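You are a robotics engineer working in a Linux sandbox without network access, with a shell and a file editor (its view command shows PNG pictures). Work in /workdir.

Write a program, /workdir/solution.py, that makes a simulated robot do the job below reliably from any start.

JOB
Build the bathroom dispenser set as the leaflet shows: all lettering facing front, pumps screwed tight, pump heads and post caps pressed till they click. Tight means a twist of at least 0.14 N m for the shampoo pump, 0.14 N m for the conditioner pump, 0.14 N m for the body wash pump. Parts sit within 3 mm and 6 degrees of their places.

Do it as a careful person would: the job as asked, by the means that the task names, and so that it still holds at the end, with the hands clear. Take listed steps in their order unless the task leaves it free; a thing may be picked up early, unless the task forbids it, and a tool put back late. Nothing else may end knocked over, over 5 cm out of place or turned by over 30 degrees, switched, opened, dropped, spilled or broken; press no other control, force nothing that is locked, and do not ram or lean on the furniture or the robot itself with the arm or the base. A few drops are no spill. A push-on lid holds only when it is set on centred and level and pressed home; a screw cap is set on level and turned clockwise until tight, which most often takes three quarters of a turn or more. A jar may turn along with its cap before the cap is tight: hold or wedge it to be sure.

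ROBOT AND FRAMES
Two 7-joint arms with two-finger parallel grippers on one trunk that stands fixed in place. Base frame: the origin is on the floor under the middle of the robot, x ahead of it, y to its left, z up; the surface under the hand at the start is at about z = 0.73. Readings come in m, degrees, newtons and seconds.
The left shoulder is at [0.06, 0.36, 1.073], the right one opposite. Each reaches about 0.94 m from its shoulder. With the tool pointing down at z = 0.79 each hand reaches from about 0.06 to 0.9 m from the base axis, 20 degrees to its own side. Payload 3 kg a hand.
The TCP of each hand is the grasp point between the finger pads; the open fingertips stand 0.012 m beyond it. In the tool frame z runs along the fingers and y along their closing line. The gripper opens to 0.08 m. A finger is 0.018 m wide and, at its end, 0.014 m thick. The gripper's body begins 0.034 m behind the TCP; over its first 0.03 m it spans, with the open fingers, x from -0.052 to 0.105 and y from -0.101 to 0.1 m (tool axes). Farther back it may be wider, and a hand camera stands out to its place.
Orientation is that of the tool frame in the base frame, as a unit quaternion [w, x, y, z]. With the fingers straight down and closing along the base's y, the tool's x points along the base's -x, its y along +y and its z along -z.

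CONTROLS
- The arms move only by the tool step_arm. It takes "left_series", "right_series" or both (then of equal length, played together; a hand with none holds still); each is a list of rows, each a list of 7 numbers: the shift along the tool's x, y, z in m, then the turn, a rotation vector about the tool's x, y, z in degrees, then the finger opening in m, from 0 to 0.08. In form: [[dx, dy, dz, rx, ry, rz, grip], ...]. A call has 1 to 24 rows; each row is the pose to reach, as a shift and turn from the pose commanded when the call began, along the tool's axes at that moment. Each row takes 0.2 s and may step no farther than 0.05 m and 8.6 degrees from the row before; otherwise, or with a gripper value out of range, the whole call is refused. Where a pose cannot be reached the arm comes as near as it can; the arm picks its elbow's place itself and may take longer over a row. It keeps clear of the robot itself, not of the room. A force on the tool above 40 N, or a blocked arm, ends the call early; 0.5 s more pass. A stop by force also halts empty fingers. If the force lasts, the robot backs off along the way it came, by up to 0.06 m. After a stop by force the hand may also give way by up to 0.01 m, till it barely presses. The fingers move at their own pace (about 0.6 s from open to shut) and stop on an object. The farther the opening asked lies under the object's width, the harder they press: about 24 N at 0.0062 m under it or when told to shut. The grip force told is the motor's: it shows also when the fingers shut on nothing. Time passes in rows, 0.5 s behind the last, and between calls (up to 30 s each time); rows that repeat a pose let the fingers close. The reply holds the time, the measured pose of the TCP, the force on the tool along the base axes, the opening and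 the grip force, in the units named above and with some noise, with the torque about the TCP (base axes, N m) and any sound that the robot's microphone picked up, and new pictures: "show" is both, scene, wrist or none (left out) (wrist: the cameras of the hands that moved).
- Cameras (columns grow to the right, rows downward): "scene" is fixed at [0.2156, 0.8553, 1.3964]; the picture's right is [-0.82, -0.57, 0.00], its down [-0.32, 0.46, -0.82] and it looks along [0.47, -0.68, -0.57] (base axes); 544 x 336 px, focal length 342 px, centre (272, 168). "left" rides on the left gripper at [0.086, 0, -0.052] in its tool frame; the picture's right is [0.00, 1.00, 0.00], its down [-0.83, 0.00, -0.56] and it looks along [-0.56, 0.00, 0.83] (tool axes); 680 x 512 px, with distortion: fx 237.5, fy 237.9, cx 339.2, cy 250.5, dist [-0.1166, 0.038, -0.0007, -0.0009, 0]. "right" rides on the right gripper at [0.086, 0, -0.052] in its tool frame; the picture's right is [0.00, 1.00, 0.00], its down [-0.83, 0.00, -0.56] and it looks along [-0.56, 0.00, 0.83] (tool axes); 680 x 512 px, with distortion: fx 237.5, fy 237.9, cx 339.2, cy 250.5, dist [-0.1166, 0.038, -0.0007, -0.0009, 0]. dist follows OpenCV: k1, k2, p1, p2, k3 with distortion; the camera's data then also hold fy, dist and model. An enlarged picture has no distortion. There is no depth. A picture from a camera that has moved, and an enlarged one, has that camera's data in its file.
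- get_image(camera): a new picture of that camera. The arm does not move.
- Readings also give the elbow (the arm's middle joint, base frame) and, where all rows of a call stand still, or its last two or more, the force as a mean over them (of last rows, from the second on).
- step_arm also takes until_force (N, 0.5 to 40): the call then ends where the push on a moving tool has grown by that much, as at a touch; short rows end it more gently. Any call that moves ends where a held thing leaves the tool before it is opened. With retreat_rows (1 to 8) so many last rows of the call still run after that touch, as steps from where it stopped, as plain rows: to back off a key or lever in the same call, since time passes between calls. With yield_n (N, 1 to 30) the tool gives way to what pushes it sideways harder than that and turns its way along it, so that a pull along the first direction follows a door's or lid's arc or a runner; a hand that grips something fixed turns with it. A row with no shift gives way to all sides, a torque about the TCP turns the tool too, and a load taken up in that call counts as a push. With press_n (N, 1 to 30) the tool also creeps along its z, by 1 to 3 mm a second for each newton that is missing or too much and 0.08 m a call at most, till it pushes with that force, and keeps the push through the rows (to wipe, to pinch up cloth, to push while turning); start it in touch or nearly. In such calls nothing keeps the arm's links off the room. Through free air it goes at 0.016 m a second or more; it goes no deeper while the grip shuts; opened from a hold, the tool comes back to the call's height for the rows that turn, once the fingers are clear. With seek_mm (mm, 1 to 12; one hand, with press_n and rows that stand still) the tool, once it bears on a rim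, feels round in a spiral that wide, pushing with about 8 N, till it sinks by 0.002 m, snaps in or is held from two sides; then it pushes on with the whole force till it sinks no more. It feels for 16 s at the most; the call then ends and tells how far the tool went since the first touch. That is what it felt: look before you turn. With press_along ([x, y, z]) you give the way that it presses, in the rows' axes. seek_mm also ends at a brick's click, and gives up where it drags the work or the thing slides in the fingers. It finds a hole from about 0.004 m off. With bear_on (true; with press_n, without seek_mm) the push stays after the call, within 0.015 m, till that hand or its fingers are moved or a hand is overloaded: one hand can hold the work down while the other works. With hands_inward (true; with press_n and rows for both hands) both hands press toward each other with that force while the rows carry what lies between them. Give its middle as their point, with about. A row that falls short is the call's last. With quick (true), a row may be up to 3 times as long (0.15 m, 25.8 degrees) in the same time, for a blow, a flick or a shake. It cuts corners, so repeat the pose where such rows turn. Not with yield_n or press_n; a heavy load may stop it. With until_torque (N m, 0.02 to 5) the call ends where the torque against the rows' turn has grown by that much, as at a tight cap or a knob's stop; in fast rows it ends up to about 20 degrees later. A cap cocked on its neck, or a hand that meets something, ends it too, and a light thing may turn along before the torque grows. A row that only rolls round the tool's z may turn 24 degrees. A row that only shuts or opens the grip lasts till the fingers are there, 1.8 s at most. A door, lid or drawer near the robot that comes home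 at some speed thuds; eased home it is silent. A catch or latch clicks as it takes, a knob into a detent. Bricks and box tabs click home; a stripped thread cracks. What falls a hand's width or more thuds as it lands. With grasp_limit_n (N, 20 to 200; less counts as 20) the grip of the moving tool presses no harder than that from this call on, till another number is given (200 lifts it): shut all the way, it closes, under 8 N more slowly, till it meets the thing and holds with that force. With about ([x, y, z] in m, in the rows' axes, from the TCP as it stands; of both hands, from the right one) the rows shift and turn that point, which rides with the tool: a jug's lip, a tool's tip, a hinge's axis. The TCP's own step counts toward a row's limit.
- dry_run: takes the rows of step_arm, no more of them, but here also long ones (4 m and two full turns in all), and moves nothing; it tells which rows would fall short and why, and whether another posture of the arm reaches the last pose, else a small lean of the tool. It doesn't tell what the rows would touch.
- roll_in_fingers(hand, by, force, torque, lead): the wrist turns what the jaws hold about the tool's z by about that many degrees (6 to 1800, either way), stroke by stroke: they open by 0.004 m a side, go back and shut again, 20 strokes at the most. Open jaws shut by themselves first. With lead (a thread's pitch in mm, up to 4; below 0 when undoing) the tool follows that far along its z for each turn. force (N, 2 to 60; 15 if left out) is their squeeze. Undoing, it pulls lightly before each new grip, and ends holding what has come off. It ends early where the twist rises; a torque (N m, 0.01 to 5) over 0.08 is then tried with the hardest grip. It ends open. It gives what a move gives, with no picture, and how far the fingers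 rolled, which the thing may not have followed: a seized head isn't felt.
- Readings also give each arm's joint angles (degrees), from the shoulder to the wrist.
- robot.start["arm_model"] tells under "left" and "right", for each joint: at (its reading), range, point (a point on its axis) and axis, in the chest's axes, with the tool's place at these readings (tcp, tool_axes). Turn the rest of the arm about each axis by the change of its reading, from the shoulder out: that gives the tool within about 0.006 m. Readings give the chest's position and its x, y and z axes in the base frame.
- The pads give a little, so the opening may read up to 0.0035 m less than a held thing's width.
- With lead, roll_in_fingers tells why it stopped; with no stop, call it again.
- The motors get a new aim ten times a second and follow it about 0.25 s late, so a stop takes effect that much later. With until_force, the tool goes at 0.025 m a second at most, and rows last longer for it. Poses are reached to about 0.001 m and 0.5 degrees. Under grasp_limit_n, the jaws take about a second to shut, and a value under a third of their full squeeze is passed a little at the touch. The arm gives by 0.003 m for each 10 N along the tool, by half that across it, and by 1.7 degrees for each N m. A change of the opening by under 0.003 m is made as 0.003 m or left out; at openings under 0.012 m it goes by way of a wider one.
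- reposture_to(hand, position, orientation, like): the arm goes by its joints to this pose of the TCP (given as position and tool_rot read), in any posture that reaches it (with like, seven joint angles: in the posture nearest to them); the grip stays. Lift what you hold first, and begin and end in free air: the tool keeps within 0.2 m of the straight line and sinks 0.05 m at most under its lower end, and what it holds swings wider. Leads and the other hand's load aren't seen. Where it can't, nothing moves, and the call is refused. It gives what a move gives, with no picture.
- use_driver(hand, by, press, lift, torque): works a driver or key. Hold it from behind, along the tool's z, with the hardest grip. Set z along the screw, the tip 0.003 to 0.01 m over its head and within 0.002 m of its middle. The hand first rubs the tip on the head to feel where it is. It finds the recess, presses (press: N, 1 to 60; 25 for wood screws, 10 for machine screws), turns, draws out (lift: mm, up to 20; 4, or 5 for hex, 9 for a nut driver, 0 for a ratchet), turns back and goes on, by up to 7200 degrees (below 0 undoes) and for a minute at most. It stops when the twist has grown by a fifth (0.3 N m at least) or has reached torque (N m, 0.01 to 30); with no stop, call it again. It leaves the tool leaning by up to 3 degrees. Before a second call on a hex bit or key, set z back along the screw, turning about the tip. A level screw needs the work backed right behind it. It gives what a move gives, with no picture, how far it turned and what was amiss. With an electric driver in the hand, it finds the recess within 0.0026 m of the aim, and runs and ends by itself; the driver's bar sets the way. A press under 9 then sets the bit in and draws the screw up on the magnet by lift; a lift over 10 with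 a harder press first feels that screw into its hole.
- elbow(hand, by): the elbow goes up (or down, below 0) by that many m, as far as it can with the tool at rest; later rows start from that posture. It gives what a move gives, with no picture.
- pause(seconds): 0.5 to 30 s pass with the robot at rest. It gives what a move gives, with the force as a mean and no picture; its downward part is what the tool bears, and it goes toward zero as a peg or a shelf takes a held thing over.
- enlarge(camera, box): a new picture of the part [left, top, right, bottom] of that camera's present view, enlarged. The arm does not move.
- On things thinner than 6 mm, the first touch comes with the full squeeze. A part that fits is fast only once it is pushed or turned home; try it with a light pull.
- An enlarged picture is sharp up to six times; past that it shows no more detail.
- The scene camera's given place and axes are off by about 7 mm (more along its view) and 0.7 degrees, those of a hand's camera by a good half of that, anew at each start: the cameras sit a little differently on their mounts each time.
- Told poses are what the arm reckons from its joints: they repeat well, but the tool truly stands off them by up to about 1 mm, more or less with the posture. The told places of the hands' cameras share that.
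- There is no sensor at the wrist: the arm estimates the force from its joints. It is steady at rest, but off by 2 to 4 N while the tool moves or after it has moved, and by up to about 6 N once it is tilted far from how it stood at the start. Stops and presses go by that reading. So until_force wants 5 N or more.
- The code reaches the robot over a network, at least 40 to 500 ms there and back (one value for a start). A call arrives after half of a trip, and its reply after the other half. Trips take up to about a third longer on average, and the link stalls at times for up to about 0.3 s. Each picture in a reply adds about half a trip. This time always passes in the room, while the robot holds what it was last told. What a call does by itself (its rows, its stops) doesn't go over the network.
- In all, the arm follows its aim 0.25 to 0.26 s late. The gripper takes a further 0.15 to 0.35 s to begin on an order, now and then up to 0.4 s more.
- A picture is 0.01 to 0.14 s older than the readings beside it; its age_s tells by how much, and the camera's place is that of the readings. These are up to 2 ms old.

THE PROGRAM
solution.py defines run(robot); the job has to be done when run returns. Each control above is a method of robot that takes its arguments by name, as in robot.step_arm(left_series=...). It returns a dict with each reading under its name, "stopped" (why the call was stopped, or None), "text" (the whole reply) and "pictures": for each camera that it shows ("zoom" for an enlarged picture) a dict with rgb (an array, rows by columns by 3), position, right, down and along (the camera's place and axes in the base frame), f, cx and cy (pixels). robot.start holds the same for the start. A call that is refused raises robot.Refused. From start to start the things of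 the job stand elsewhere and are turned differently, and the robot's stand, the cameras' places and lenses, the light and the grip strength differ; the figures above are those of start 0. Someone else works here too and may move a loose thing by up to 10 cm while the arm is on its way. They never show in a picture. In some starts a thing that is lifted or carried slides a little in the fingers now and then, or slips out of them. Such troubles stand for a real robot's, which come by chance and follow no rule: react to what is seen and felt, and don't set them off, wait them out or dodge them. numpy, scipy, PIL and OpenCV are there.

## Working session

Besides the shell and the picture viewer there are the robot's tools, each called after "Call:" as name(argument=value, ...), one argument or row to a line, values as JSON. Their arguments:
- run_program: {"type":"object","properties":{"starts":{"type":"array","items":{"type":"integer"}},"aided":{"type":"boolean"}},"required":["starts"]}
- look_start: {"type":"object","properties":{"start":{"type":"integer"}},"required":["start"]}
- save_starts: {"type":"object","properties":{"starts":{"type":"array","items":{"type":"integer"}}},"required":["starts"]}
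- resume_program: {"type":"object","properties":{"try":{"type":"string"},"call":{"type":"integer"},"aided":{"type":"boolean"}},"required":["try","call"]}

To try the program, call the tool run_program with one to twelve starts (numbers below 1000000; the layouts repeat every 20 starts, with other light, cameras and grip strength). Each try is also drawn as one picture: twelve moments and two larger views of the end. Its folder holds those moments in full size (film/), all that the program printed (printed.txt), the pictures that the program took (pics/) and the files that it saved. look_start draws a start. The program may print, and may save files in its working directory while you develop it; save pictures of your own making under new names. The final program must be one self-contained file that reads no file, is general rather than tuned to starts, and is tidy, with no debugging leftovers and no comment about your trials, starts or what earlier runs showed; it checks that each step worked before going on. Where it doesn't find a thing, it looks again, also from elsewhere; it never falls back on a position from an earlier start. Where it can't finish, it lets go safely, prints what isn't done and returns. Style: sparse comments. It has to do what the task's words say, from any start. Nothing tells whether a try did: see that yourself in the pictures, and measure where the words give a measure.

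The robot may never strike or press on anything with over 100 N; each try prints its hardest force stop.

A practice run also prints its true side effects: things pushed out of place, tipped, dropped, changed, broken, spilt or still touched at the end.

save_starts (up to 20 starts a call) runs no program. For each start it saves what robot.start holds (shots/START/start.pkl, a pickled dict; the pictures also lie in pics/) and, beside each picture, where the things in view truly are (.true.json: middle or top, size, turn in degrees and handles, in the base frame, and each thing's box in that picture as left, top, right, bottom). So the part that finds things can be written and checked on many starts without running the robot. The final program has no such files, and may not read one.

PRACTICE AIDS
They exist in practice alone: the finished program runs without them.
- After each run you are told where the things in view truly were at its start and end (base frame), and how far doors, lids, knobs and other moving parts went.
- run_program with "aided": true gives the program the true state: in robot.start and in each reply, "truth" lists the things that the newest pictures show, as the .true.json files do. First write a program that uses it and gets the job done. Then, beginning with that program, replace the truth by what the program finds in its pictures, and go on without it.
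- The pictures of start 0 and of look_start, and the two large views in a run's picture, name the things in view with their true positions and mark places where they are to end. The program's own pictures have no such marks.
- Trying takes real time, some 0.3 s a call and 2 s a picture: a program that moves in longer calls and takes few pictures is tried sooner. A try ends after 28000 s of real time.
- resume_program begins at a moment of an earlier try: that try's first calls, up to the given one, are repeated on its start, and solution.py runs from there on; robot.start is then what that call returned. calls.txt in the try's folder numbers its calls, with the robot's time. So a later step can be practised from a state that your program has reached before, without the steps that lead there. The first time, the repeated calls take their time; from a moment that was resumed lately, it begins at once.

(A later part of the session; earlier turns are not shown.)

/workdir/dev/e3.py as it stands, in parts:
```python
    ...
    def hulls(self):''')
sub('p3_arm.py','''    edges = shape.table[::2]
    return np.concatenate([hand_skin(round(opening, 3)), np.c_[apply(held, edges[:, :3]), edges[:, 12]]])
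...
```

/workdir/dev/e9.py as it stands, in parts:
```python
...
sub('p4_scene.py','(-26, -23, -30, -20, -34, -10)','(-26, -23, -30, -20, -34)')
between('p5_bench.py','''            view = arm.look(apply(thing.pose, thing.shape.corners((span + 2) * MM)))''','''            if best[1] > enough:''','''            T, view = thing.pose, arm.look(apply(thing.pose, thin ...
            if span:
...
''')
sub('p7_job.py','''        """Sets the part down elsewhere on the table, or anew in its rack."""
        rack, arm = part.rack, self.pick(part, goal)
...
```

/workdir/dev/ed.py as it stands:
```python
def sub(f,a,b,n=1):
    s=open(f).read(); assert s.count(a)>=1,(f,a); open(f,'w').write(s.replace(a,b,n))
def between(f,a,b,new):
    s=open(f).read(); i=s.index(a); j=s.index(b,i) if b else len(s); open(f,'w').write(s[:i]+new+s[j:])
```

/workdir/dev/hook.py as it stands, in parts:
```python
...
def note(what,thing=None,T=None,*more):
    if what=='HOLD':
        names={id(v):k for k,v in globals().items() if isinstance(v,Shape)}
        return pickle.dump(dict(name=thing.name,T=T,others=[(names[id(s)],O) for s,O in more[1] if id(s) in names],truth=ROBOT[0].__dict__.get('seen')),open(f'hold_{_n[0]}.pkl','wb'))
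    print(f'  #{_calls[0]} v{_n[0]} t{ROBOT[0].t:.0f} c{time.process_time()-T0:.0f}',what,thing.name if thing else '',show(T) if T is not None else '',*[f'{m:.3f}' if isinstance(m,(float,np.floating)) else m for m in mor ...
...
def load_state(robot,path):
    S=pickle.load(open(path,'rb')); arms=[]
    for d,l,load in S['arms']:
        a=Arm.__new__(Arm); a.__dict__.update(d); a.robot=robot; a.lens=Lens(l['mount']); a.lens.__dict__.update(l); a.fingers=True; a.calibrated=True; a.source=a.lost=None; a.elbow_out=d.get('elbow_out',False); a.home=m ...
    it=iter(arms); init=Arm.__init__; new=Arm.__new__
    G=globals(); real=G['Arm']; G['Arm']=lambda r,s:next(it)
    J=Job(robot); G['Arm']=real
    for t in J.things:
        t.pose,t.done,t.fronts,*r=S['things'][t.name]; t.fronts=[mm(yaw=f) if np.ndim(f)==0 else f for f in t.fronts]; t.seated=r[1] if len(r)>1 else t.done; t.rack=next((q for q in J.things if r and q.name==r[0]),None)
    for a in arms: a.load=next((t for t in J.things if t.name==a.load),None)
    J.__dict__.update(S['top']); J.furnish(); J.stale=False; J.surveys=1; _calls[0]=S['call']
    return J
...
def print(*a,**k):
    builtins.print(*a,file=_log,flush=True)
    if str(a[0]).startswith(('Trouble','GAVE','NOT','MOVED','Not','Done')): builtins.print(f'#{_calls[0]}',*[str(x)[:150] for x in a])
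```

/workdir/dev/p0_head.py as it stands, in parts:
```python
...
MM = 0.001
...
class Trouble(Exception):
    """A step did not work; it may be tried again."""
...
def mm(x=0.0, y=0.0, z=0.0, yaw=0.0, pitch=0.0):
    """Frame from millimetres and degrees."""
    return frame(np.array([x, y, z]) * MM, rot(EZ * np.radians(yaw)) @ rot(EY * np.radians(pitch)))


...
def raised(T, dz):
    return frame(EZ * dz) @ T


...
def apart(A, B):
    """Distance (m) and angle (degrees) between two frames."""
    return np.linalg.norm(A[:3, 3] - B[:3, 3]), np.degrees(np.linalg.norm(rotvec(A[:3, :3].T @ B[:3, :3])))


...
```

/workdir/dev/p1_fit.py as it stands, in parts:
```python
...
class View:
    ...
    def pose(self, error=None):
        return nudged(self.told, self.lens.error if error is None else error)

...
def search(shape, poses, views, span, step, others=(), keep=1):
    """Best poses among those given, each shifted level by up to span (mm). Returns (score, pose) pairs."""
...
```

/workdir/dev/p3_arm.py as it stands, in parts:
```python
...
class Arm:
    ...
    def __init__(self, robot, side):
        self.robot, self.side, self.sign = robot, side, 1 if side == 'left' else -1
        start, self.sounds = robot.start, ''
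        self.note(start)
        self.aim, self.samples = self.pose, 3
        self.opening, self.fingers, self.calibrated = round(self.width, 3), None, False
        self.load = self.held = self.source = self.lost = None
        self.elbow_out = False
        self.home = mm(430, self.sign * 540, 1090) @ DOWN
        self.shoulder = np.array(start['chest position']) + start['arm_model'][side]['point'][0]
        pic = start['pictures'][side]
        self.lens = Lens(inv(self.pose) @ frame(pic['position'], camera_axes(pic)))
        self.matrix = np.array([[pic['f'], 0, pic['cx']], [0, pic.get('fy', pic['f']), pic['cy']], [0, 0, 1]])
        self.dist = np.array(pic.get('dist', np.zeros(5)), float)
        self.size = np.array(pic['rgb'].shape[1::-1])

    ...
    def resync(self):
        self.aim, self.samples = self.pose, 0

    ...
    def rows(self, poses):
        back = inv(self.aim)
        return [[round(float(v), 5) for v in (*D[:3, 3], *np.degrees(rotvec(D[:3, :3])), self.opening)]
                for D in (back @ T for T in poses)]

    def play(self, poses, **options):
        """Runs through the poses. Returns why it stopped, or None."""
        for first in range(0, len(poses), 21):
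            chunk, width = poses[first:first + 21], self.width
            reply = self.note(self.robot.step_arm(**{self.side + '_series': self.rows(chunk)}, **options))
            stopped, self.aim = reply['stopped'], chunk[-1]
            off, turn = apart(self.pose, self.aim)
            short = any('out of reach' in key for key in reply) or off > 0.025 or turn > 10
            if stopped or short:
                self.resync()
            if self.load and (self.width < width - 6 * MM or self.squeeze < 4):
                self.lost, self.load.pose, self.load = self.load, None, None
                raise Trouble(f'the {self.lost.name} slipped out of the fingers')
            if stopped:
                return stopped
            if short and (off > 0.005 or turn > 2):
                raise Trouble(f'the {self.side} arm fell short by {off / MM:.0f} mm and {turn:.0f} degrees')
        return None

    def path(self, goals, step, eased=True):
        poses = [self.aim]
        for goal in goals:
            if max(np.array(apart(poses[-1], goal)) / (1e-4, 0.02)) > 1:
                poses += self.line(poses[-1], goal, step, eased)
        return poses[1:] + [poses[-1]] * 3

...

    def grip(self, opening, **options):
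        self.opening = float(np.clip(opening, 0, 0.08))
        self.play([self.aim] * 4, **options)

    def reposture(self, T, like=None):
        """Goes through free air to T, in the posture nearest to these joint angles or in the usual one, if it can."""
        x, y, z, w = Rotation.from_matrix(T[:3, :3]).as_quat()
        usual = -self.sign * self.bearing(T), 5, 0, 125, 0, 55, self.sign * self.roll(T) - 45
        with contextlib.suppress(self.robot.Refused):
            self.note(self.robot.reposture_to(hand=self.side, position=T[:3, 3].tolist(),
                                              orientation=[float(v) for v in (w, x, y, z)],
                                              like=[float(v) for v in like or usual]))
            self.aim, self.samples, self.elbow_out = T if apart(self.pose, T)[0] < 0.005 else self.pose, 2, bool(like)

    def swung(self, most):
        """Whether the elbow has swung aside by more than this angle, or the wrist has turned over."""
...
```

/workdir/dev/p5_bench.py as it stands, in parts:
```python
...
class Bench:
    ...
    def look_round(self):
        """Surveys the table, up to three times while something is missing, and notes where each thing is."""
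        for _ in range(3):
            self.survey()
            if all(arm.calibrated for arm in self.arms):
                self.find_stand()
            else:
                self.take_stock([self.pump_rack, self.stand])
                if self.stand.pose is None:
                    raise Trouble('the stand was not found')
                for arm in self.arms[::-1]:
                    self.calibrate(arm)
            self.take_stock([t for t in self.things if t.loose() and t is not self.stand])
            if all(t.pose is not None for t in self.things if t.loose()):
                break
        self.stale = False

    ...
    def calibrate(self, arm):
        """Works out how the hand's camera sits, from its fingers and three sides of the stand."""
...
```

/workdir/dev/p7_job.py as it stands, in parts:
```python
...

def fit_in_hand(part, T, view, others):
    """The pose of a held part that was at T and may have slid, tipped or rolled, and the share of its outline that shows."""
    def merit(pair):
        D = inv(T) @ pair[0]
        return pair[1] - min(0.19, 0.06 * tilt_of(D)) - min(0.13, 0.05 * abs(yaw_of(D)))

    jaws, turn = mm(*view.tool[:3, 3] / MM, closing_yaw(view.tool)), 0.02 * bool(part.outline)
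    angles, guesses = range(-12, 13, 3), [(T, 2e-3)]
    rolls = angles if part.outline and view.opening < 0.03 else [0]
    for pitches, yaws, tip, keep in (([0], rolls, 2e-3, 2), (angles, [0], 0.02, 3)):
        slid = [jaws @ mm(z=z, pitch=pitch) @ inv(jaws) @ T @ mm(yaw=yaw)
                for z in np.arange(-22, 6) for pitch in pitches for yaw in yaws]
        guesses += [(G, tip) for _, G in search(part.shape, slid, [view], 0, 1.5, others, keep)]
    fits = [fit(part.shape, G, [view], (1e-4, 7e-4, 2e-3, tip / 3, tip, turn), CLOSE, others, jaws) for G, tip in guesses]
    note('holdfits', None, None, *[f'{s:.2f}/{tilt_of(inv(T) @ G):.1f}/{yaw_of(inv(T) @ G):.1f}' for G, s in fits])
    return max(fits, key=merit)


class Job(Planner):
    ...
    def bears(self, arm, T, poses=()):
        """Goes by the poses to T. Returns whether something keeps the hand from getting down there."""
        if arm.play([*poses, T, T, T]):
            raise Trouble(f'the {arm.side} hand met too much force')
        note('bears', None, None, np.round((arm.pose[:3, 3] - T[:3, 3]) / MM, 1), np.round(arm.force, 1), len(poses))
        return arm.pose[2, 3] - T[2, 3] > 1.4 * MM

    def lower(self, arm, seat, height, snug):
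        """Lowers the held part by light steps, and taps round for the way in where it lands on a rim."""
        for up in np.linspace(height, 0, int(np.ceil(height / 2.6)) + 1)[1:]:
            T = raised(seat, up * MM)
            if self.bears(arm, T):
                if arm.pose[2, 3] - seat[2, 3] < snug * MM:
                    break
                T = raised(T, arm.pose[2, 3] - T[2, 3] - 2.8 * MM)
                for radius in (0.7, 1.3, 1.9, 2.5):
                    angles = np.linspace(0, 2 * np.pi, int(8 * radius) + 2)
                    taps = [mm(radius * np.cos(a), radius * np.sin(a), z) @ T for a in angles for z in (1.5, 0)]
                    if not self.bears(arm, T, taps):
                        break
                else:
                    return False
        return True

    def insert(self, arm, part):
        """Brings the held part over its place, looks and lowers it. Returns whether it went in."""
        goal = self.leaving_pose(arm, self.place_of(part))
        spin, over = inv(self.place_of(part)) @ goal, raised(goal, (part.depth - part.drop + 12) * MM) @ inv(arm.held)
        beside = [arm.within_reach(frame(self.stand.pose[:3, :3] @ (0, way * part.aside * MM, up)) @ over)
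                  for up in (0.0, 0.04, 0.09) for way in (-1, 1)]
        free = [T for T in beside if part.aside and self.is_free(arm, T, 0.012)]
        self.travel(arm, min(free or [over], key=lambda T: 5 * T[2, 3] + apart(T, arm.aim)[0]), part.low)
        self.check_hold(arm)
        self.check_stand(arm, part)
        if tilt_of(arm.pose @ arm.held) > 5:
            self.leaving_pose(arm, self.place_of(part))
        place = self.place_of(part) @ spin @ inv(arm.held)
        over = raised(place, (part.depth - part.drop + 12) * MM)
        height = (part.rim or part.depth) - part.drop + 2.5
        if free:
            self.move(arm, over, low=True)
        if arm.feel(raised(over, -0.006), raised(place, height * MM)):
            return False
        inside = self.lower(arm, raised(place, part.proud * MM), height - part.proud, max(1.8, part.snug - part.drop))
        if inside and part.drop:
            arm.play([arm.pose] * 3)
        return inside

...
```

```bash
cd /workdir/runs; cat > /workdir/dev/t77.py <<'EOF'
import glob,re,sys,numpy as np,collections
S=collections.defaultdict(list)
def R(y,e): c,s=np.cos(np.radians(y)),np.sin(np.radians(y)); return np.array([c*e[0]+s*e[1],-s*e[0]+c*e[1],e[2]])
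for f in sorted(sum([glob.glob(f'/workdir/runs/{p}*/log.txt') for p in sys.argv[1:]],[])):
    cur=None; first=False
    for l in open(f):
        if l.startswith('== state'): cur=l.split('before ')[-1].strip(); first=True; hold=None; continue
        m=re.search(r' pick .*?\) (\w+) [\d.]+ \(.* y(-?[\d.]+) t',l)
        if m: gy=float(m[2])-180; continue
        m=re.search(r'sight (.*?) \(.*? y(-?[\d.]+) t([\d.]+)\) ([\d.]+) (.*)\| err (\S+) (\S+) (\S+)',l)
        if not m or not cur or not first: continue
        e=np.array([float(m[k]) for k in(6,7,8)]); y=float(m[2]); kind=cur if 'pump' in cur else cur.split()[-1]
        if m[1]==cur and 'hold' in m[5]: hold=(y+gy,e); S[kind,'1 held'].append(R(y+gy,e))
        elif m[1]==cur and 'placed' in m[5]: first=False
        elif m[1]==cur: S[kind,'0 pick'].append(R(y+gy,e))
        elif hold:
            k='stand' if m[1]=='stand' else 'host'
            S[kind,'2 '+k].append(R(hold[0],e)); S[kind,'3 held-'+k].append(R(hold[0],hold[1]-e))
            if k=='host' or 'pump' not in cur: first=False
for k in sorted(S): A=np.array(S[k]); print(k,len(A),np.round(np.median(A,0),2),np.round(1.48*np.median(abs(A-np.median(A,0)),0),2))
EOF
python3 /workdir/dev/t77.py 032 042 046
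```

```text
('bar', '0 pick') 24 [-0.17 -0.17  0.  ] [0.53 0.41 0.3 ]
('bar', '1 held') 22 [-0.34 -0.27 -0.3 ] [0.32 0.44 0.44]
('bar', '2 stand') 22 [-0.04 -0.54 -0.05] [0.28 0.74 0.37]
('bar', '3 held-stand') 22 [-0.2   0.29 -0.35] [0.44 0.58 0.37]
('body wash pump', '0 pick') 38 [ 0.83  0.09 -0.3 ] [0.57 0.43 0.  ]
('body wash pump', '1 held') 27 [ 1.03  0.19 -0.6 ] [0.49 0.36 0.3 ]
('body wash pump', '2 host') 27 [0.12 0.25 2.  ] [0.52 0.52 0.44]
('body wash pump', '2 stand') 27 [0.42 0.14 0.3 ] [0.64 0.64 0.44]
('body wash pump', '3 held-host') 27 [ 1.02 -0.12 -2.7 ] [0.75 0.44 0.44]
('body wash pump', '3 held-stand') 27 [ 0.7   0.13 -1.  ] [0.54 0.53 0.3 ]
('body wash pump head', '0 pick') 44 [ 0.08 -0.03  0.6 ] [0.6  0.4  0.22]
('body wash pump head', '1 held') 22 [0.23 0.15 0.3 ] [0.63 0.53 0.59]
('body wash pump head', '2 host') 22 [ 0.19  0.07 -0.7 ] [0.69 0.37 0.44]
('body wash pump head', '2 stand') 23 [-0.18  0.1   0.2 ] [0.53 0.63 0.44]
('body wash pump head', '3 held-host') 22 [ 0.11 -0.03  0.95] [0.66 0.47 0.59]
('body wash pump head', '3 held-stand') 23 [0.34 0.09 0.  ] [0.41 0.55 0.3 ]
('bottle', '0 pick') 132 [0.06 0.07 1.2 ] [0.64 0.54 0.3 ]
('bottle', '1 held') 73 [-0.05  0.11  1.2 ] [0.61 0.58 0.59]
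('bottle', '2 stand') 71 [-0.   -0.11  0.2 ] [0.5  0.43 0.3 ]
('bottle', '3 held-stand') 71 [-0.    0.15  1.2 ] [0.54 0.55 0.44]
('cap', '0 pick') 52 [0.06 0.09 0.9 ] [0.61 0.53 0.15]
('cap', '1 held') 47 [0.2  0.09 0.4 ] [0.48 0.61 0.3 ]
('cap', '2 stand') 44 [-0.24  0.18  0.4 ] [0.61 0.61 0.3 ]
('cap', '3 held-stand') 44 [ 0.48  0.09 -0.1 ] [0.49 0.51 0.44]
('conditioner pump', '0 pick') 22 [ 0.67  0.01 -0.3 ] [0.66 0.5  0.  ]
('conditioner pump', '1 held') 22 [ 0.83  0.07 -0.4 ] [0.44 0.52 0.3 ]
('conditioner pump', '2 host') 22 [-0.13 -0.01  1.5 ] [0.58 0.46 0.22]
('conditioner pump', '2 stand') 22 [0.03 0.21 0.3 ] [0.42 0.7  0.3 ]
('conditioner pump', '3 held-host') 22 [ 0.78 -0.01 -1.95] [0.38 0.52 0.37]
('conditioner pump', '3 held-stand') 22 [ 0.79  0.   -0.65] [0.32 0.47 0.37]
('conditioner pump head', '0 pick') 26 [0.02 0.11 0.6 ] [0.6  0.43 0.15]
('conditioner pump head', '1 held') 22 [ 0.05 -0.08  0.35] [0.64 0.44 0.37]
('conditioner pump head', '2 host') 22 [ 0.   0.1 -0.3] [0.32 0.55 0.81]
('conditioner pump head', '2 stand') 24 [-0.24  0.21  0.2 ] [0.52 0.61 0.3 ]
('conditioner pump head', '3 held-host') 22 [ 0.07 -0.1   0.75] [0.62 0.42 0.67]
('conditioner pump head', '3 held-stand') 24 [ 0.32 -0.17  0.15] [0.43 0.42 0.44]
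('plate', '0 pick') 157 [0.05 0.11 0.3 ] [0.74 0.59 0.3 ]
('plate', '1 held') 66 [0. 0. 0.] [0.94 0.43 0.44]
('plate', '2 stand') 63 [-0.25 -0.11  0.2 ] [0.44 0.48 0.44]
('plate', '3 held-stand') 63 [ 0.26  0.23 -0.2 ] [0.81 0.46 0.44]
('shampoo pump', '0 pick') 25 [ 0.38  0.   -0.3 ] [0.47 0.65 0.  ]
('shampoo pump', '1 held') 22 [ 0.68  0.37 -0.55] [0.47 0.4  0.52]
('shampoo pump', '2 host') 22 [0.09 0.27 1.35] [0.5  0.57 0.67]
('shampoo pump', '2 stand') 23 [-0.01  0.29  0.2 ] [0.6  0.46 0.3 ]
('shampoo pump', '3 held-host') 22 [ 0.65  0.06 -1.85] [0.6  0.53 0.59]
('shampoo pump', '3 held-stand') 23 [ 0.68  0.12 -0.8 ] [0.55 0.44 0.44]
('shampoo pump head', '0 pick') 28 [0.09 0.24 0.6 ] [0.58 0.75 0.22]
('shampoo pump head', '1 held') 22 [ 0.21 -0.    0.4 ] [0.52 0.29 0.3 ]
('shampoo pump head', '2 host') 22 [ 0.29  0.01 -0.4 ] [0.78 0.49 0.81]
('shampoo pump head', '2 stand') 26 [-0.17 -0.2   0.3 ] [0.65 0.73 0.3 ]
('shampoo pump head', '3 held-host') 22 [-0.09  0.04  0.7 ] [0.3  0.39 0.74]
('shampoo pump head', '3 held-stand') 26 [0.23 0.4  0.15] [0.47 0.51 0.37]
```

```bash
cd /workdir/dev; cat > _e.py <<'EOF'
from ed import *
sub('p5_bench.py','''                    self.calibrate(arm)
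''','''                    self.calibrate(arm)
                self.pump_rack.pose = None
''')
between('p7_job.py','''                T = raised(T, arm.pose[2, 3] - T[2, 3] - 2.8 * MM)''','''    def insert(''','''                T = raised(T, arm.pose[2, 3] - T[2, 3] - 2.8 * MM)
                for tap in TAPS:
                    if not self.bears(arm, tap @ T, [raised(P, 4.2 * MM) for P in (arm.aim, arm.aim, tap @ T, tap @ T)]):
                        seat = tap @ seat
                        break
                else:
                    return False
        return True

''')
sub('p7_job.py','''def fit_in_hand(''','''TAPS = [mm(radius * np.cos(a), radius * np.sin(a)) for radius, count in ((0.9, 5), (1.6, 9), (2.4, 14))
        for a in np.arange(count) * 4 * np.pi / (count + (count + 1) % 2)]


def fit_in_hand(''')
sub('p7_job.py','''((0.9, 5), (1.6, 9), (2.4, 14))
        for a in np.arange(count) * 4 * np.pi / (count + (count + 1) % 2)]''','''((0.9, 5), (1.6, 9), (2.4, 15))
        for a in np.arange(count) * 4 * np.pi / count]''')
EOF
python3 _e.py; cd ../runs/046_start57;  awk '/before shampoo name plate/{c=1} c' log.txt | grep -v 'reposture_to\|holdfits\|felt\| cand ' | cut -c1-200 | head -120
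```

```text
== state 710 before shampoo name plate
  #715 v130 t1770 c142 sight shampoo name plate (446.9 371.0 733.9 y92.2 t0.0) 0.662  | err -0.1 0.0 -0.1 y1.2 truetilt 0
  #716 v131 t1770 c142 sight shampoo name plate (446.8 371.0 733.9 y92.3 t0.0) 0.678  | err -0.2 0.0 -0.1 y1.3 truetilt 0
  #716 v131 t1770 c142 face shampoo name plate (446.9 371.0 733.9 y-87.8 t0.0) 0.186 2360.287 
  #716 v131 t1770 c143 pick shampoo name plate (446.9 371.0 733.9 y-87.8 t0.0) left 1.000 (-0.0 -5.3 25.8 y-90.0 t154.0) 46 
  #721 v132 t1789 c143 sight shampoo name plate (447.8 370.7 733.9 y-88.3 t0.0) 0.915  | err 0.8 -0.3 -0.1 y0.7 truetilt 0
  #723 v132 t1796 c143 gripped   49.600 21.600 
MOVED t1813 shampoo name plate by 26 [0.559, 0.509, 0.758] y-101.0 -> [0.564, 0.49, 0.741] y-104.0 tilt 89
  #731 v133 t1822 c147 sight shampoo name plate (524.0 152.6 762.0 y-110.5 t0.2) 0.572 hold (-0.4 -0.0 -0.2 y0.2 t0.0)  | err -40.0 -337.4 35.0 y-6.5 truetilt 89
  #732 v134 t1822 c147 sight stand (540.8 81.5 730.4 y-110.5 t0.0) 0.720  | err -0.2 0.5 -0.1 y-0.5 truetilt 0
  #734 v134 t1829 c147 bears   [-0.6 -0.4  0.5] [-2.3  1.8 -0.3] 0 
  #735 v134 t1830 c147 bears   [-0.6 -0.4  0.5] [-2.1  2.3 -0.3] 0 
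  #736 v134 t1832 c147 bears   [-0.8 -0.2  0.5] [-3.2  1.5 -0.7] 0 
  #737 v134 t1833 c147 bears   [-0.6 -0.4  0.3] [-2.8  2.2 -0.9] 0 
  #743 v135 t1844 c148 sight stand (540.9 80.5 730.5 y-110.3 t0.0) 0.719  | err -0.1 -0.5 0.0 y-0.3 truetilt 0
  #744 v136 t1844 c148 sight stand (540.8 80.4 730.4 y-110.2 t0.0) 0.722  | err -0.2 -0.6 -0.1 y-0.2 truetilt 0
  #745 v137 t1844 c148 overhang shampoo name plate  None [  8. -92. 264.]  | err -40.1 -337.1 15.5 y-6.3 truetilt 89 
Trouble: the shampoo name plate does not sit in its place.
  #770 v147 t1892 c151 found stand (541.6 80.5 730.5 y-110.2 t0.0) 0.773  | err 0.6 -0.5 0.0 y-0.2 truetilt 0
  #770 v147 t1892 c172 found shampoo name plate (550.1 493.8 740.4 y-104.1 t90.2)  | err -0.3 0.4 -0.6 y-0.1 truetilt 89
  #770 v147 t1892 c172 face shampoo name plate (550.1 493.8 740.4 y-104.1 t90.2) 0.006 771.103 
  #770 v147 t1892 c172 face shampoo name plate (577.3 487.0 740.3 y75.9 t89.8) 0.007 748.904 
== state 770 before shampoo name plate
  #779 v150 t1936 c185 found shampoo name plate (550.5 494.3 740.8 y-104.5 t91.4)  | err 0.1 0.8 -0.5 y-0.5 truetilt 89
  #779 v150 t1936 c185 face shampoo name plate (550.5 494.3 740.8 y-104.5 t91.4) 0.006 2566.130 
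  #779 v150 t1936 c185 face shampoo name plate (577.6 487.4 740.1 y75.5 t88.6) 0.006 2535.007 
  #779 v150 t1936 c209 pick shampoo name plate (577.6 487.4 740.1 y-104.5 t88.6) left 0.649 (0.0 13.5 2.4 y90.0 t47.0) 24 
  #783 v151 t1979 c209 sight shampoo name plate (578.0 487.2 740.0 y-103.7 t88.6) 0.911  | err 0.4 0.5 -0.6 y0.3 truetilt 89
  #785 v151 t1985 c209 gripped   49.000 21.700 
  #789 v152 t1994 c211 sight shampoo name plate (699.9 433.7 761.2 y-0.7 t90.0) 0.812 hold (0.5 -0.4 -0.0 y0.0 t0.5)  | err -0.3 0.7 -1.8 y0.3 truetilt 91
  #794 v153 t2003 c211 sight shampoo name plate (699.8 433.7 731.7 y-0.0 t90.0) 0.881  | err -0.3 0.7 -0.3 y-0.0 truetilt 90
  #794 v153 t2003 c216 pick shampoo name plate (699.8 433.7 731.7 y-0.0 t90.0) left 0.637 (0.0 13.4 25.6 y90.0 t137.0) -36 
  #799 v154 t2027 c216 sight shampoo name plate (700.1 432.8 731.5 y-0.1 t90.0) 0.845  | err 0.1 -0.2 -0.5 y-0.1 truetilt 90
      #800 step_arm {'until_force': 8} stopped: stopped in row 15 (left hand): touch {}
  #801 v154 t2032 c216 flat   [ 0.9 -3.3  2.7] [-3.3 -0.7 -3.7] 
  #802 v154 t2034 c216 gripped   49.000 22.000 
  #807 v155 t2048 c218 sight shampoo name plate (409.3 190.5 757.0 y119.6 t0.1) 0.851 hold (-0.1 -0.0 -3.6 y-0.3 t0.0)  | err 0.3 0.5 0.0 y-0.4 truetilt 1
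  #812 v156 t2057 c219 sight shampoo name plate (409.7 190.9 730.0 y120.1 t0.0) 0.932  | err 0.7 0.9 0.0 y0.1 truetilt 0
  #818 v157 t2081 c220 sight shampoo name plate (408.1 189.5 730.0 y120.5 t0.0) 0.614  | err -0.9 -0.5 0.0 y0.5 truetilt 0
  #819 v158 t2081 c220 sight shampoo name plate (408.2 189.8 730.0 y120.4 t0.0) 0.630  | err -0.8 -0.2 0.0 y0.4 truetilt 0
  #819 v158 t2081 c220 face shampoo name plate (408.1 189.5 758.0 y-59.5 t180.0) 0.033 2846.522 
  #819 v158 t2081 c220 face shampoo name plate (408.1 189.5 730.0 y120.5 t0.0) 0.191 2634.799 
  #819 v158 t2081 c220 pick shampoo name plate (408.1 189.5 730.0 y120.5 t0.0) left 0.302 (-0.0 -5.3 25.8 y-90.0 t154.0) -88 
  #824 v159 t2098 c221 sight shampoo name plate (408.0 189.7 729.7 y120.2 t0.0) 0.943  | err -1.0 -0.3 -0.3 y0.2 truetilt 0
  #826 v159 t2104 c221 gripped   49.600 21.600 
  #831 v160 t2119 c223 sight shampoo name plate (524.1 152.9 761.0 y-109.9 t0.1) 0.898 hold (-0.3 0.0 -1.0 y0.2 t0.0)  | err 0.1 -0.2 0.0 y0.1 truetilt 0
  #832 v161 t2119 c223 sight stand (540.9 80.9 730.3 y-110.4 t0.0) 0.691  | err -0.1 -0.1 -0.2 y-0.4 truetilt 0
  #833 v162 t2119 c224 sight stand (540.9 80.9 730.4 y-110.5 t0.0) 0.731  | err -0.1 -0.1 -0.1 y-0.5 truetilt 0
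  #835 v162 t2125 c224 bears   [-0.  -0.4 -0.2] [-2.6  2.3 -1.2] 0 
  #836 v162 t2127 c224 bears   [ 0.1 -0.5  0.4] [-2.9  1.8 -2.1] 0 
  #837 v162 t2128 c224 bears   [ 0.1 -0.1  0.5] [-2.   1.  -1.3] 0 
  #838 v162 t2129 c224 bears   [-0.  -0.3  0.2] [-1.5  1.3 -0.7] 0 
  #844 v163 t2146 c224 sight stand (540.5 80.8 730.4 y-110.2 t0.0) 0.742  | err -0.5 -0.2 -0.1 y-0.2 truetilt 0
  #845 v164 t2146 c224 overhang shampoo name plate  0.100 [  7. -79. 226.]  | err -0.5 0.1 0.4 y-0.2 truetilt 0 
== state 845 before body wash name plate
  #848 v165 t2156 c225 sight body wash name plate (445.3 453.2 733.9 y91.4 t0.0) 0.705  | err 0.3 0.2 -0.1 y0.4 truetilt 0
  #848 v165 t2156 c225 face body wash name plate (445.3 453.2 733.9 y-88.6 t0.0) 0.160 3446.595 
  #848 v165 t2156 c226 pick body wash name plate (445.3 453.2 733.9 y-88.6 t0.0) left 1.000 (-0.0 -5.3 25.8 y-90.0 t154.0) 29 
  #853 v166 t2173 c226 sight body wash name plate (446.6 452.7 733.9 y-89.0 t0.0) 0.844  | err 1.6 -0.3 -0.1 y-0.0 truetilt 0
  #855 v166 t2179 c226 gripped   49.600 21.800 
  #864 v167 t2208 c228 sight body wash name plate (480.6 36.4 761.3 y-110.6 t0.0) 0.899 hold (0.4 -0.0 0.7 y-0.2 t0.0)  | err 0.6 -0.6 -0.7 y0.4 truetilt 0
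  #865 v168 t2208 c229 sight stand (540.5 80.5 730.3 y-110.3 t0.0) 0.680  | err -0.5 -0.5 -0.2 y-0.3 truetilt 0
  #866 v169 t2208 c229 sight stand (540.7 80.4 730.3 y-110.2 t0.0) 0.714  | err -0.3 -0.6 -0.2 y-0.2 truetilt 0
  #868 v169 t2215 c229 bears   [ 0.  -0.3 -0. ] [-2.6  1.1 -0.7] 0 
  #869 v169 t2216 c229 bears   [ 0.  -0.3 -0.2] [-1.9  2.3  0.4] 0 
  #870 v169 t2217 c229 bears   [ 0.1 -0.4 -0.2] [-2.8  2.7 -1.7] 0 
  #871 v169 t2219 c229 bears   [-0.1 -0.4  0.2] [-1.8  0.8 -1.2] 0 
  #877 v170 t2231 c230 sight stand (540.5 80.7 730.5 y-110.3 t0.0) 0.672  | err -0.5 -0.3 0.0 y-0.3 truetilt 0
  #878 v171 t2231 c230 sight stand (540.4 80.5 730.4 y-110.3 t0.0) 0.709  | err -0.6 -0.5 -0.1 y-0.3 truetilt 0
  #879 v172 t2231 c230 overhang body wash name plate  -0.700 [  8. -79. 226.]  | err 0.4 0.5 0.4 y-0.3 truetilt 0 
== state 879 before conditioner name plate
  #882 v173 t2242 c231 sight conditioner name plate (448.2 288.9 733.9 y92.2 t0.0) 0.723  | err 0.2 -0.1 -0.1 y1.2 truetilt 0
  #882 v173 t2242 c231 face conditioner name plate (448.2 288.9 733.9 y-87.8 t0.0) 0.129 2458.423 
  #882 v173 t2242 c231 pick conditioner name plate (448.2 288.9 733.9 y-87.8 t0.0) left 1.000 (-0.0 -5.3 35.2 y-90.0 t154.0) 61 
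  #888 v174 t2260 c232 sight conditioner name plate (449.1 288.6 733.7 y-88.8 t0.0) 0.908  | err 1.1 -0.4 -0.3 y0.2 truetilt 0
  #890 v174 t2266 c232 gripped   49.000 21.800 
      #891 step_arm {} stopped: stopped in row 5 (left hand): the held thing left the tool {}
Trouble: the conditioner name plate slipped out of the fingers.
  #893 v175 t2270 c232 sight conditioner name plate (449.5 289.1 734.1 y-88.8 t0.0) 0.921  | err 1.5 0.1 0.1 y0.2 truetilt 0
  #923 v185 t2330 c235 found stand (541.4 80.5 730.4 y-110.3 t0.0) 0.803  | err 0.4 -0.5 -0.1 y-0.3 truetilt 0
== state 923 before conditioner name plate
  #923 v185 t2330 c238 pick conditioner name plate (449.5 289.1 734.1 y-88.8 t0.0) left 1.200 (-0.0 -4.7 35.4 y-90.0 t157.0) 60 
  #928 v186 t2352 c238 sight conditioner name plate (448.9 289.3 733.9 y-89.0 t0.0) 0.892  | err 0.9 0.3 -0.1 y0.0 truetilt 0
  #930 v186 t2358 c238 gripped   49.000 22.200 
  #938 v187 t2384 c241 sight conditioner name plate (502.0 94.1 761.9 y-110.4 t0.2) 0.900 hold (0.5 0.0 0.4 y-0.1 t0.0)  | err 0.0 0.0 -0.1 y-0.4 truetilt 0
  #939 v188 t2384 c241 sight stand (540.5 80.4 731.0 y-110.2 t0.0) 0.671  | err -0.5 -0.6 0.6 y-0.2 truetilt 0
  #940 v189 t2384 c242 sight stand (540.5 80.4 731.0 y-110.3 t0.0) 0.674  | err -0.5 -0.6 0.6 y-0.3 truetilt 0
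  #942 v189 t2390 c242 bears   [ 0.3 -0.4 -0.1] [-2.4  0.6 -1.5] 0 
  #943 v189 t2392 c242 bears   [ 0.2 -0.4 -0.2] [-2.3  0.8 -1.3] 0 
  #944 v189 t2393 c242 bears   [ 0.2 -0.3  0.1] [-2.5  0.  -1. ] 0 
  #949 v190 t2402 c242 sight stand (540.6 80.5 730.6 y-110.3 t0.0) 0.687  | err -0.4 -0.5 0.1 y-0.3 truetilt 0
  #950 v191 t2402 c243 sight stand (540.5 80.4 730.6 y-110.3 t0.0) 0.683  | err -0.5 -0.6 0.1 y-0.3 truetilt 0
  #951 v192 t2402 c243 overhang conditioner name plate  -0.600 [  8. -79. 227.]  | err 0.2 0.7 0.6 y-0.3 truetilt 0 
  #954 v193 t2411 c243 sight stand (540.6 80.5 730.5 y-110.2 t0.0) 0.718  | err -0.4 -0.5 0.1 y-0.2 truetilt 0
  #955 v194 t2411 c244 sight stand (540.6 80.5 730.5 y-110.2 t0.0) 0.727  | err -0.4 -0.5 -0.0 y-0.2 truetilt 0
  #956 v195 t2411 c244 overhang shampoo name plate  0.100 [  8. -79. 226.]  | err -0.5 -0.1 0.5 y-0.2 truetilt 0 
  #959 v196 t2420 c244 sight stand (540.5 81.0 730.4 y-110.3 t0.0) 0.668  | err -0.5 -0.0 -0.1 y-0.3 truetilt 0
  #960 v197 t2420 c245 sight stand (540.4 80.8 730.3 y-110.3 t0.0) 0.697  | err -0.6 -0.2 -0.2 y-0.3 truetilt 0
  #961 v198 t2420 c245 overhang body wash name plate  -0.800 [  8. -79. 226.]  | err 0.6 1.0 0.4 y-0.3 truetilt 0 
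NOT PLACED []
```

```bash
cd /workdir/runs/046_start57; grep -E '^ *(72[3-9]|73[01])\b' calls.txt | cut -c1-260; awk '/before shampoo name plate/{c=1} c' log.txt | sed -n 1,20p | cut -c1-200
```

```text
723 1795.5 s step_arm
724 1797.1 s step_arm
725 1799.9 s step_arm
726 1802.6 s step_arm
727 1808.0 s reposture_to
728 1813.3 s step_arm
729 1817.5 s step_arm
730 1822.2 s step_arm
731 1822.3 s enlarge
== state 710 before shampoo name plate
  #714 v129 t1770 c142 felt   0.7 left [-3.7  1.2 -1. ] 
  #715 v130 t1770 c142 sight shampoo name plate (446.9 371.0 733.9 y92.2 t0.0) 0.662  | err -0.1 0.0 -0.1 y1.2 truetilt 0
  #716 v131 t1770 c142 sight shampoo name plate (446.8 371.0 733.9 y92.3 t0.0) 0.678  | err -0.2 0.0 -0.1 y1.3 truetilt 0
  #716 v131 t1770 c142 face shampoo name plate (446.9 371.0 733.9 y-87.8 t0.0) 0.186 2360.287 
  #716 v131 t1770 c143 pick shampoo name plate (446.9 371.0 733.9 y-87.8 t0.0) left 1.000 (-0.0 -5.3 25.8 y-90.0 t154.0) 46 
      #718 reposture_to {} stopped: None {}
  #720 v131 t1789 c143 felt   0.7 left [-2.1  1.5 -1. ] 
  #721 v132 t1789 c143 sight shampoo name plate (447.8 370.7 733.9 y-88.3 t0.0) 0.915  | err 0.8 -0.3 -0.1 y0.7 truetilt 0
  #722 v132 t1794 c143 felt   0.1 left [-3.   2.  -0.2] 
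  #723 v132 t1796 c143 gripped   49.600 21.600 
      #727 reposture_to {} stopped: stopped (left hand): the held thing left the tool {'heard': 'thud'}
MOVED t1813 shampoo name plate by 26 [0.559, 0.509, 0.758] y-101.0 -> [0.564, 0.49, 0.741] y-104.0 tilt 89
  #730 v132 t1822 c144 felt   1.0 left [-2.7  2.5 -0.6] 
  #731 v133 t1822 c147 holdfits   0.57/0.0/0.2 0.55/0.0/9.0 0.58/0.0/12.1 0.40/12.0/0.0 0.46/12.0/0.0 0.52/8.9/0.0 
  #731 v133 t1822 c147 sight shampoo name plate (524.0 152.6 762.0 y-110.5 t0.2) 0.572 hold (-0.4 -0.0 -0.2 y0.2 t0.0)  | err -40.0 -337.4 35.0 y-6.5 truetilt 89
  #732 v134 t1822 c147 sight stand (540.8 81.5 730.4 y-110.5 t0.0) 0.720  | err -0.2 0.5 -0.1 y-0.5 truetilt 0
  #733 v134 t1828 c147 felt   0.6 left [-3.2  3.1 -0.5] 
  #734 v134 t1829 c147 bears   [-0.6 -0.4  0.5] [-2.3  1.8 -0.3] 0 
  #735 v134 t1830 c147 bears   [-0.6 -0.4  0.5] [-2.1  2.3 -0.3] 0 
```

```bash
cd /workdir/dev; cat > _e.py <<'EOF'
from ed import *
between('p3_arm.py','''    def play(self, poses''','''    def path(self''','''    def check_load(self):
        if self.load and (self.width < max(self.span - 6 * MM, 0.6 * self.span) or self.squeeze < 4):
            self.lost, self.load.pose, self.load = self.load, None, None
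            raise Trouble(f'the {self.lost.name} slipped out of the fingers')

    def play(self, poses, **options):
        """Runs through the poses. Returns why it stopped, or None."""
        for first in range(0, len(poses), 21):
            chunk = poses[first:first + 21]
            reply = self.note(self.robot.step_arm(**{self.side + '_series': self.rows(chunk)}, **options))
            stopped, self.aim = reply['stopped'], chunk[-1]
            off, turn = apart(self.pose, self.aim)
            short = any('out of reach' in key for key in reply) or off > 0.025 or turn > 10
            if stopped or short:
                self.resync()
            self.check_load()
            if stopped:
                return stopped
            if short and (off > 0.005 or turn > 2):
                raise Trouble(f'the {self.side} arm fell short by {off / MM:.0f} mm and {turn:.0f} degrees')
        return None

''')
sub('p3_arm.py','''    def grip(self, opening, **options):
        self.opening = float(np.clip(opening, 0, 0.08))
        self.play([self.aim] * 4, **options)
''','''    def grip(self, opening):
        self.opening = float(np.clip(opening, 0, 0.08))
        self.play([self.aim] * 4)
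        self.span = self.width
''')
sub('p3_arm.py','''else self.pose, 2, bool(like)
''','''else self.pose, 2, bool(like)
        self.check_load()
''')
sub('p3_arm.py','''        self.load = self.held = self.source = self.lost = None
''','''        self.load = self.held = self.span = self.source = self.lost = None
''')
sub('hook.py',"a.sounds='';","a.sounds=''; a.span=a.width;")
EOF
python3 _e.py; grep -n 'grip(' p*.py | grep '=' | grep -v 'def '; cd ../runs; for r in 042_start24 042_start35; do echo == $r; awk '/before shampoo name plate/{c=1} c' $r/log.txt | grep -E '== state|Trouble|MOVED|GAVE|left the tool' | cut -c1-200; tail -1 $r/calls.txt; done; ls 044*/state*; for r in 044*; do grep -E 'DROP|Trouble' $r/log.txt | cut -c1-100; tail -17 $r/log.txt | grep -v 'bottle\|bar\|stand'| cut -c1-100; done
```

```text
== 042_start24
== state 482 before shampoo name plate
== state 511 before body wash name plate
      #529 step_arm {'until_force': 10} stopped: stopped in row 3 (left hand): the held thing left the tool {'heard': 'thud'}
Trouble: the body wash name plate slipped out of the fingers.
MOVED t1350 body wash name plate by 16 [0.447, -0.103, 0.76] y-90.0 -> [0.447, -0.103, 0.744] y-90.0 tilt 0
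== state 558 before body wash name plate
Trouble: the body wash name plate was not found.
== state 582 before body wash name plate
Trouble: the body wash name plate was not found.
== state 607 before body wash name plate
Trouble: the body wash name plate was not found.
== state 631 before body wash name plate
Trouble: the body wash name plate was not found.
== state 654 before body wash name plate
Trouble: the body wash name plate was not found.
GAVE UP the body wash name plate was not found
== state 654 gave up
656 1674.3 s step_arm
== 042_start35
== state 504 before shampoo name plate
      #522 step_arm {'until_force': 10} stopped: stopped in row 9 (left hand): the held thing left the tool {'heard': 'thud'}
Trouble: the shampoo name plate slipped out of the fingers.
MOVED t1450 shampoo name plate by 18 [0.518, 0.143, 0.748] y-110.0 -> [0.51, 0.146, 0.732] y-110.0 tilt 90
== state 551 before shampoo name plate
Trouble: the shampoo name plate was not found.
== state 577 before shampoo name plate
Trouble: the shampoo name plate was not found.
== state 604 before shampoo name plate
Trouble: the shampoo name plate was not found.
== state 630 before shampoo name plate
Trouble: the shampoo name plate was not found.
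== state 653 before shampoo name plate
Trouble: the shampoo name plate was not found.
GAVE UP the shampoo name plate was not found
== state 653 gave up
655 1770.6 s step_arm
044_start22/state_115.pkl
044_start22/state_149.pkl
044_start22/state_210.pkl
044_start22/state_238.pkl
044_start22/state_60.pkl
044_start22/state_86.pkl
044_start25/state_105.pkl
044_start25/state_131.pkl
044_start25/state_159.pkl
044_start25/state_278.pkl
044_start25/state_302.pkl
044_start25/state_44.pkl
044_start25/state_76.pkl
044_start28/state_118.pkl
044_start28/state_152.pkl
044_start28/state_181.pkl
044_start28/state_57.pkl
044_start28/state_88.pkl
044_start33/state_116.pkl
044_start33/state_143.pkl
044_start33/state_173.pkl
044_start33/state_300.pkl
044_start33/state_324.pkl
044_start33/state_54.pkl
044_start33/state_88.pkl
044_start38/state_117.pkl
044_start38/state_144.pkl
044_start38/state_173.pkl
044_start38/state_305.pkl
044_start38/state_329.pkl
044_start38/state_59.pkl
044_start38/state_87.pkl
044_start39/state_105.pkl
044_start39/state_131.pkl
044_start39/state_157.pkl
044_start39/state_44.pkl
044_start39/state_73.pkl
Trouble: the body wash bottle slipped out of the fingers.
DROP shampoo name plate 23 34 (540.6 114.6 836.6 y-100.3 t0.0)
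DROP body wash name plate 26 46 (508.2 94.3 834.7 y-99.8 t0.0)
Trouble the left arm fell short by 127 mm and 17 degrees
DROP shampoo name plate 23 34 (540.6 114.6 836.6 y-100.3 t0.0)
      #249 step_arm {} stopped: None {'heard': 'thud'}
  #252 v60 t611 c119 felt   0.3 left [ 1.8 -0.5  1.4] 
  #253 v61 t611 c119 sight body wash name plate (515.0 513.4 734.4 y-97.5 t0.0) 0.865  | err 0.0 0.4
  #253 v61 t611 c119 face body wash name plate (515.0 513.4 734.4 y-97.5 t0.0) 0.147 4429.910 
  #253 v61 t611 c119 pick body wash name plate (515.0 513.4 734.4 y-97.5 t0.0) left 0.000 (-0.0 -5.3
      #255 reposture_to {} stopped: None {}
  #257 v61 t626 c120 felt   0.1 left [ 0.8 -0.7  0.8] 
  #258 v62 t626 c120 sight body wash name plate (517.0 513.0 734.6 y-97.6 t0.0) 0.852  | err 2.0 0.0
  #259 v62 t630 c120 felt   0.3 left [0.6 0.2 0.5] 
  #260 v62 t632 c120 gripped   49.300 27.800 
DROP body wash name plate 26 46 (508.2 94.3 834.7 y-99.8 t0.0)
      #263 step_arm {} stopped: None {'heard': 'thud'}
      #265 step_arm {} stopped: None {'left hand out of reach, approached as far as the arm can': 'r
Trouble the left arm fell short by 127 mm and 17 degrees
      #266 step_arm {} stopped: None {'left hand out of reach, approached as far as the arm can': 'r
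      #267 step_arm {'until_force': 15} stopped: None {'left hand out of reach, approached as far as
DROP shampoo name plate 16 24 (504.8 129.8 776.6 y-81.2 t0.0)
DROP body wash name plate 29 37 (523.8 7.2 776.6 y-81.2 t0.0)
DROP conditioner name plate 8 15 (511.8 71.7 762.6 y-81.6 t0.0)
DROP shampoo pump head 14 20 (561.2 138.5 901.3 y-81.2 t0.0)
DROP conditioner pump head 8 17 (535.0 12.3 901.3 y-90.6 t0.0)
Trouble the body wash pump head is not where it was
DROP left post cap 7 29 (493.6 -231.1 951.1 y1.9 t0.2)
DROP right post cap 7 13 (586.9 -27.5 871.1 y-1.2 t0.0)
DROP shampoo pump 7 17 (580.3 86.5 965.3 y16.3 t0.0)
DROP conditioner pump 10 21 (578.4 48.0 1041.3 y17.4 t0.0)
DROP body wash pump 1 16 (613.5 -226.5 965.3 y6.7 t0.1)
shampoo name plate [0.504, 0.135, 0.76] -80.0 11
conditioner name plate [0.484, 0.094, 0.732] -80.0 90
body wash name plate [0.524, 0.008, 0.756] -80.0 0
shampoo pump [0.702, 0.089, 0.746] 21.0 90
shampoo pump head [0.391, 0.067, 0.739] 146.0 90
conditioner pump [0.73, -0.061, 0.742] 142.0 81
conditioner pump head [0.502, -0.049, 0.74] -110.0 180
body wash pump [0.617, -0.257, 0.806] -107.0 0
body wash pump head [0.38, -0.145, 0.74] -84.0 0
post cap [0.636, -0.058, 0.739] -97.0 88
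post cap [0.494, -0.248, 0.739] -71.0 0
DROP shampoo name plate 11 33 (632.6 186.8 761.6 y-111.2 t0.1)
DROP body wash name plate 22 37 (594.9 129.0 761.6 y-150.1 t0.0)
DROP conditioner name plate 6 15 (562.4 34.6 761.6 y-140.0 t0.0)
Trouble the left arm fell short by 424 mm and 48 degrees
  #203 v47 t476 c105 gripped   49.300 33.700 
DROP body wash name plate 22 37 (594.9 129.0 761.6 y-150.1 t0.0)
      #209 reposture_to {} stopped: None {}
  #211 v47 t500 c107 felt   0.3 left [-1.9  0.2 -0.2] 
  #212 v48 t500 c107 sight conditioner name plate (488.6 127.7 734.3 y-93.6 t0.0) 0.691  | err -0.4 
  #212 v48 t500 c107 face conditioner name plate (488.6 127.7 734.3 y-93.6 t0.0) 0.094 1883.822 
  #212 v48 t500 c107 pick conditioner name plate (488.6 127.7 734.3 y-93.6 t0.0) left 0.000 (-0.0 -5
  #214 v48 t511 c107 felt   0.4 left [-2.4  0.2  0.4] 
  #215 v49 t511 c107 sight conditioner name plate (488.4 127.7 733.8 y-94.6 t0.0) 0.900  | err -0.6 
  #216 v49 t515 c107 felt   0.4 left [-2.   1.2 -1.8] 
  #217 v49 t517 c107 gripped   48.800 33.900 
DROP conditioner name plate 6 15 (562.4 34.6 761.6 y-140.0 t0.0)
  #220 v49 t523 c108 pick shampoo pump head (670.9 -445.9 730.3 y-66.6 t0.0) right 0.000 (0.0 0.0 17
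      #221 step_arm {} stopped: None {'left hand out of reach, approached as far as the arm can': 'r
Trouble the left arm fell short by 424 mm and 48 degrees
      #222 step_arm {} stopped: None {'left hand out of reach, approached as far as the arm can': 'r
      #223 step_arm {'until_force': 15} stopped: None {'left hand out of reach, approached as far as
DROP shampoo name plate 26 34 (469.1 -19.2 775.6 y-49.7 t0.0)
DROP body wash name plate 17 45 (544.4 13.2 952.1 y-60.3 t0.0)
DROP conditioner name plate 15 43 (402.8 58.9 833.3 y-84.4 t0.1)
DROP shampoo pump head 9 21 (503.4 -159.9 900.2 y-42.4 t0.1)
Trouble the conditioner pump head is not where it was
DROP body wash pump head 1 20 (499.9 -267.3 858.7 y-104.3 t0.2)
DROP left post cap 3 33 (591.3 -231.3 882.1 y-10.4 t0.1)
DROP right post cap 3 36 (591.2 -186.1 882.1 y-54.3 t0.1)
DROP shampoo pump 4 16 (603.0 -100.4 964.9 y45.3 t0.1)
DROP conditioner pump 4 16 (618.7 -152.5 964.9 y35.2 t0.1)
DROP body wash pump 2 15 (654.0 -266.0 964.9 y37.6 t0.1)
shampoo name plate [0.471, -0.02, 0.76] -48.0 10
conditioner name plate [0.403, 0.056, 0.744] -91.0 0
body wash name plate [0.542, 0.053, 0.744] -66.0 0
shampoo pump [0.66, -0.143, 0.742] 130.0 81
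shampoo pump head [0.449, -0.175, 0.739] -13.0 90
conditioner pump [0.628, -0.222, 0.746] 81.0 90
conditioner pump head [0.434, -0.16, 0.739] -115.0 90
body wash pump [0.591, -0.337, 0.746] 10.0 90
body wash pump head [0.488, -0.265, 0.74] -105.0 0
post cap [0.516, -0.166, 0.739] -42.0 88
post cap [0.599, -0.243, 0.739] -72.0 0
DROP shampoo name plate 27 36 (480.6 4.8 791.6 y-70.2 t0.0)
DROP body wash name plate 28 49 (522.8 -99.8 952.4 y-70.6 t0.0)
DROP conditioner name plate 18 34 (471.8 -13.5 836.9 y-72.6 t0.0)
DROP shampoo pump head 14 26 (543.3 -92.0 900.5 y-95.4 t0.0)
DROP conditioner pump head 3 15 (497.9 -183.1 900.5 y-94.2 t0.2)
DROP body wash pump head 6 15 (540.1 -166.2 900.5 y-81.9 t0.1)
DROP left post cap 1 17 (443.0 -151.0 867.6 y16.0 t0.1)
DROP right post cap 6 12 (591.1 -134.0 870.3 y29.8 t0.0)
DROP shampoo pump 9 15 (534.8 24.4 960.5 y29.8 t0.0)
DROP conditioner pump 7 14 (554.7 -34.6 965.2 y29.8 t0.0)
DROP body wash pump 6 14 (581.2 -101.3 965.2 y10.3 t0.0)
shampoo name plate [0.494, 0.009, 0.749] -70.0 112
conditioner name plate [0.45, -0.002, 0.732] -92.0 90
body wash name plate [0.704, -0.068, 0.002] 113.0 90
shampoo pump [0.535, 0.025, 0.84] -99.0 6
shampoo pump head [0.536, -0.144, 0.752] -106.0 0
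conditioner pump [0.47, 0.045, 0.016] -57.0 90
conditioner pump head [0.463, -0.156, 0.739] 169.0 90
body wash pump [0.624, -0.171, 0.746] -158.0 90
body wash pump head [0.489, -0.206, 0.74] -108.0 0
post cap [0.582, -0.165, 0.739] 29.0 90
post cap [0.628, -0.029, 0.01] 77.0 135
DROP shampoo name plate 14 29 (521.6 126.2 835.3 y-86.3 t0.0)
Trouble the left arm fell short by 162 mm and 21 degrees
  #159 v37 t408 c57 felt   0.2 left [ 0.1  0.1 -0.4] 
  #160 v38 t408 c57 sight shampoo name plate (522.5 322.5 734.1 y-101.1 t0.0) 0.596  | err 0.5 0.5 0
  #161 v39 t408 c57 sight shampoo name plate (522.1 321.9 734.1 y-101.3 t0.0) 0.536  | err 0.1 -0.1 
  #161 v39 t408 c57 face shampoo name plate (522.5 322.5 734.1 y-101.1 t0.0) 0.178 3275.902 
  #161 v39 t408 c58 pick shampoo name plate (522.5 322.5 734.1 y-101.1 t0.0) left 0.200 (-0.0 -4.7 2
  #163 v39 t419 c58 felt   0.4 left [-0.4  1.   1.7] 
  #164 v40 t419 c58 sight shampoo name plate (522.5 322.4 733.7 y-101.2 t0.0) 0.927  | err 0.5 0.4 -
  #165 v40 t423 c58 felt   0.2 left [-0.5 -0.1  1.2] 
  #166 v40 t426 c58 gripped   49.300 27.700 
DROP shampoo name plate 14 29 (521.6 126.2 835.3 y-86.3 t0.0)
      #169 step_arm {} stopped: None {'heard': 'thud'}
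      #171 step_arm {} stopped: None {'left hand out of reach, approached as far as the arm can': 'r
Trouble the left arm fell short by 162 mm and 21 degrees
      #172 step_arm {} stopped: None {'left hand out of reach, approached as far as the arm can': 'r
      #173 step_arm {'until_force': 15} stopped: None {'left hand out of reach, approached as far as
```

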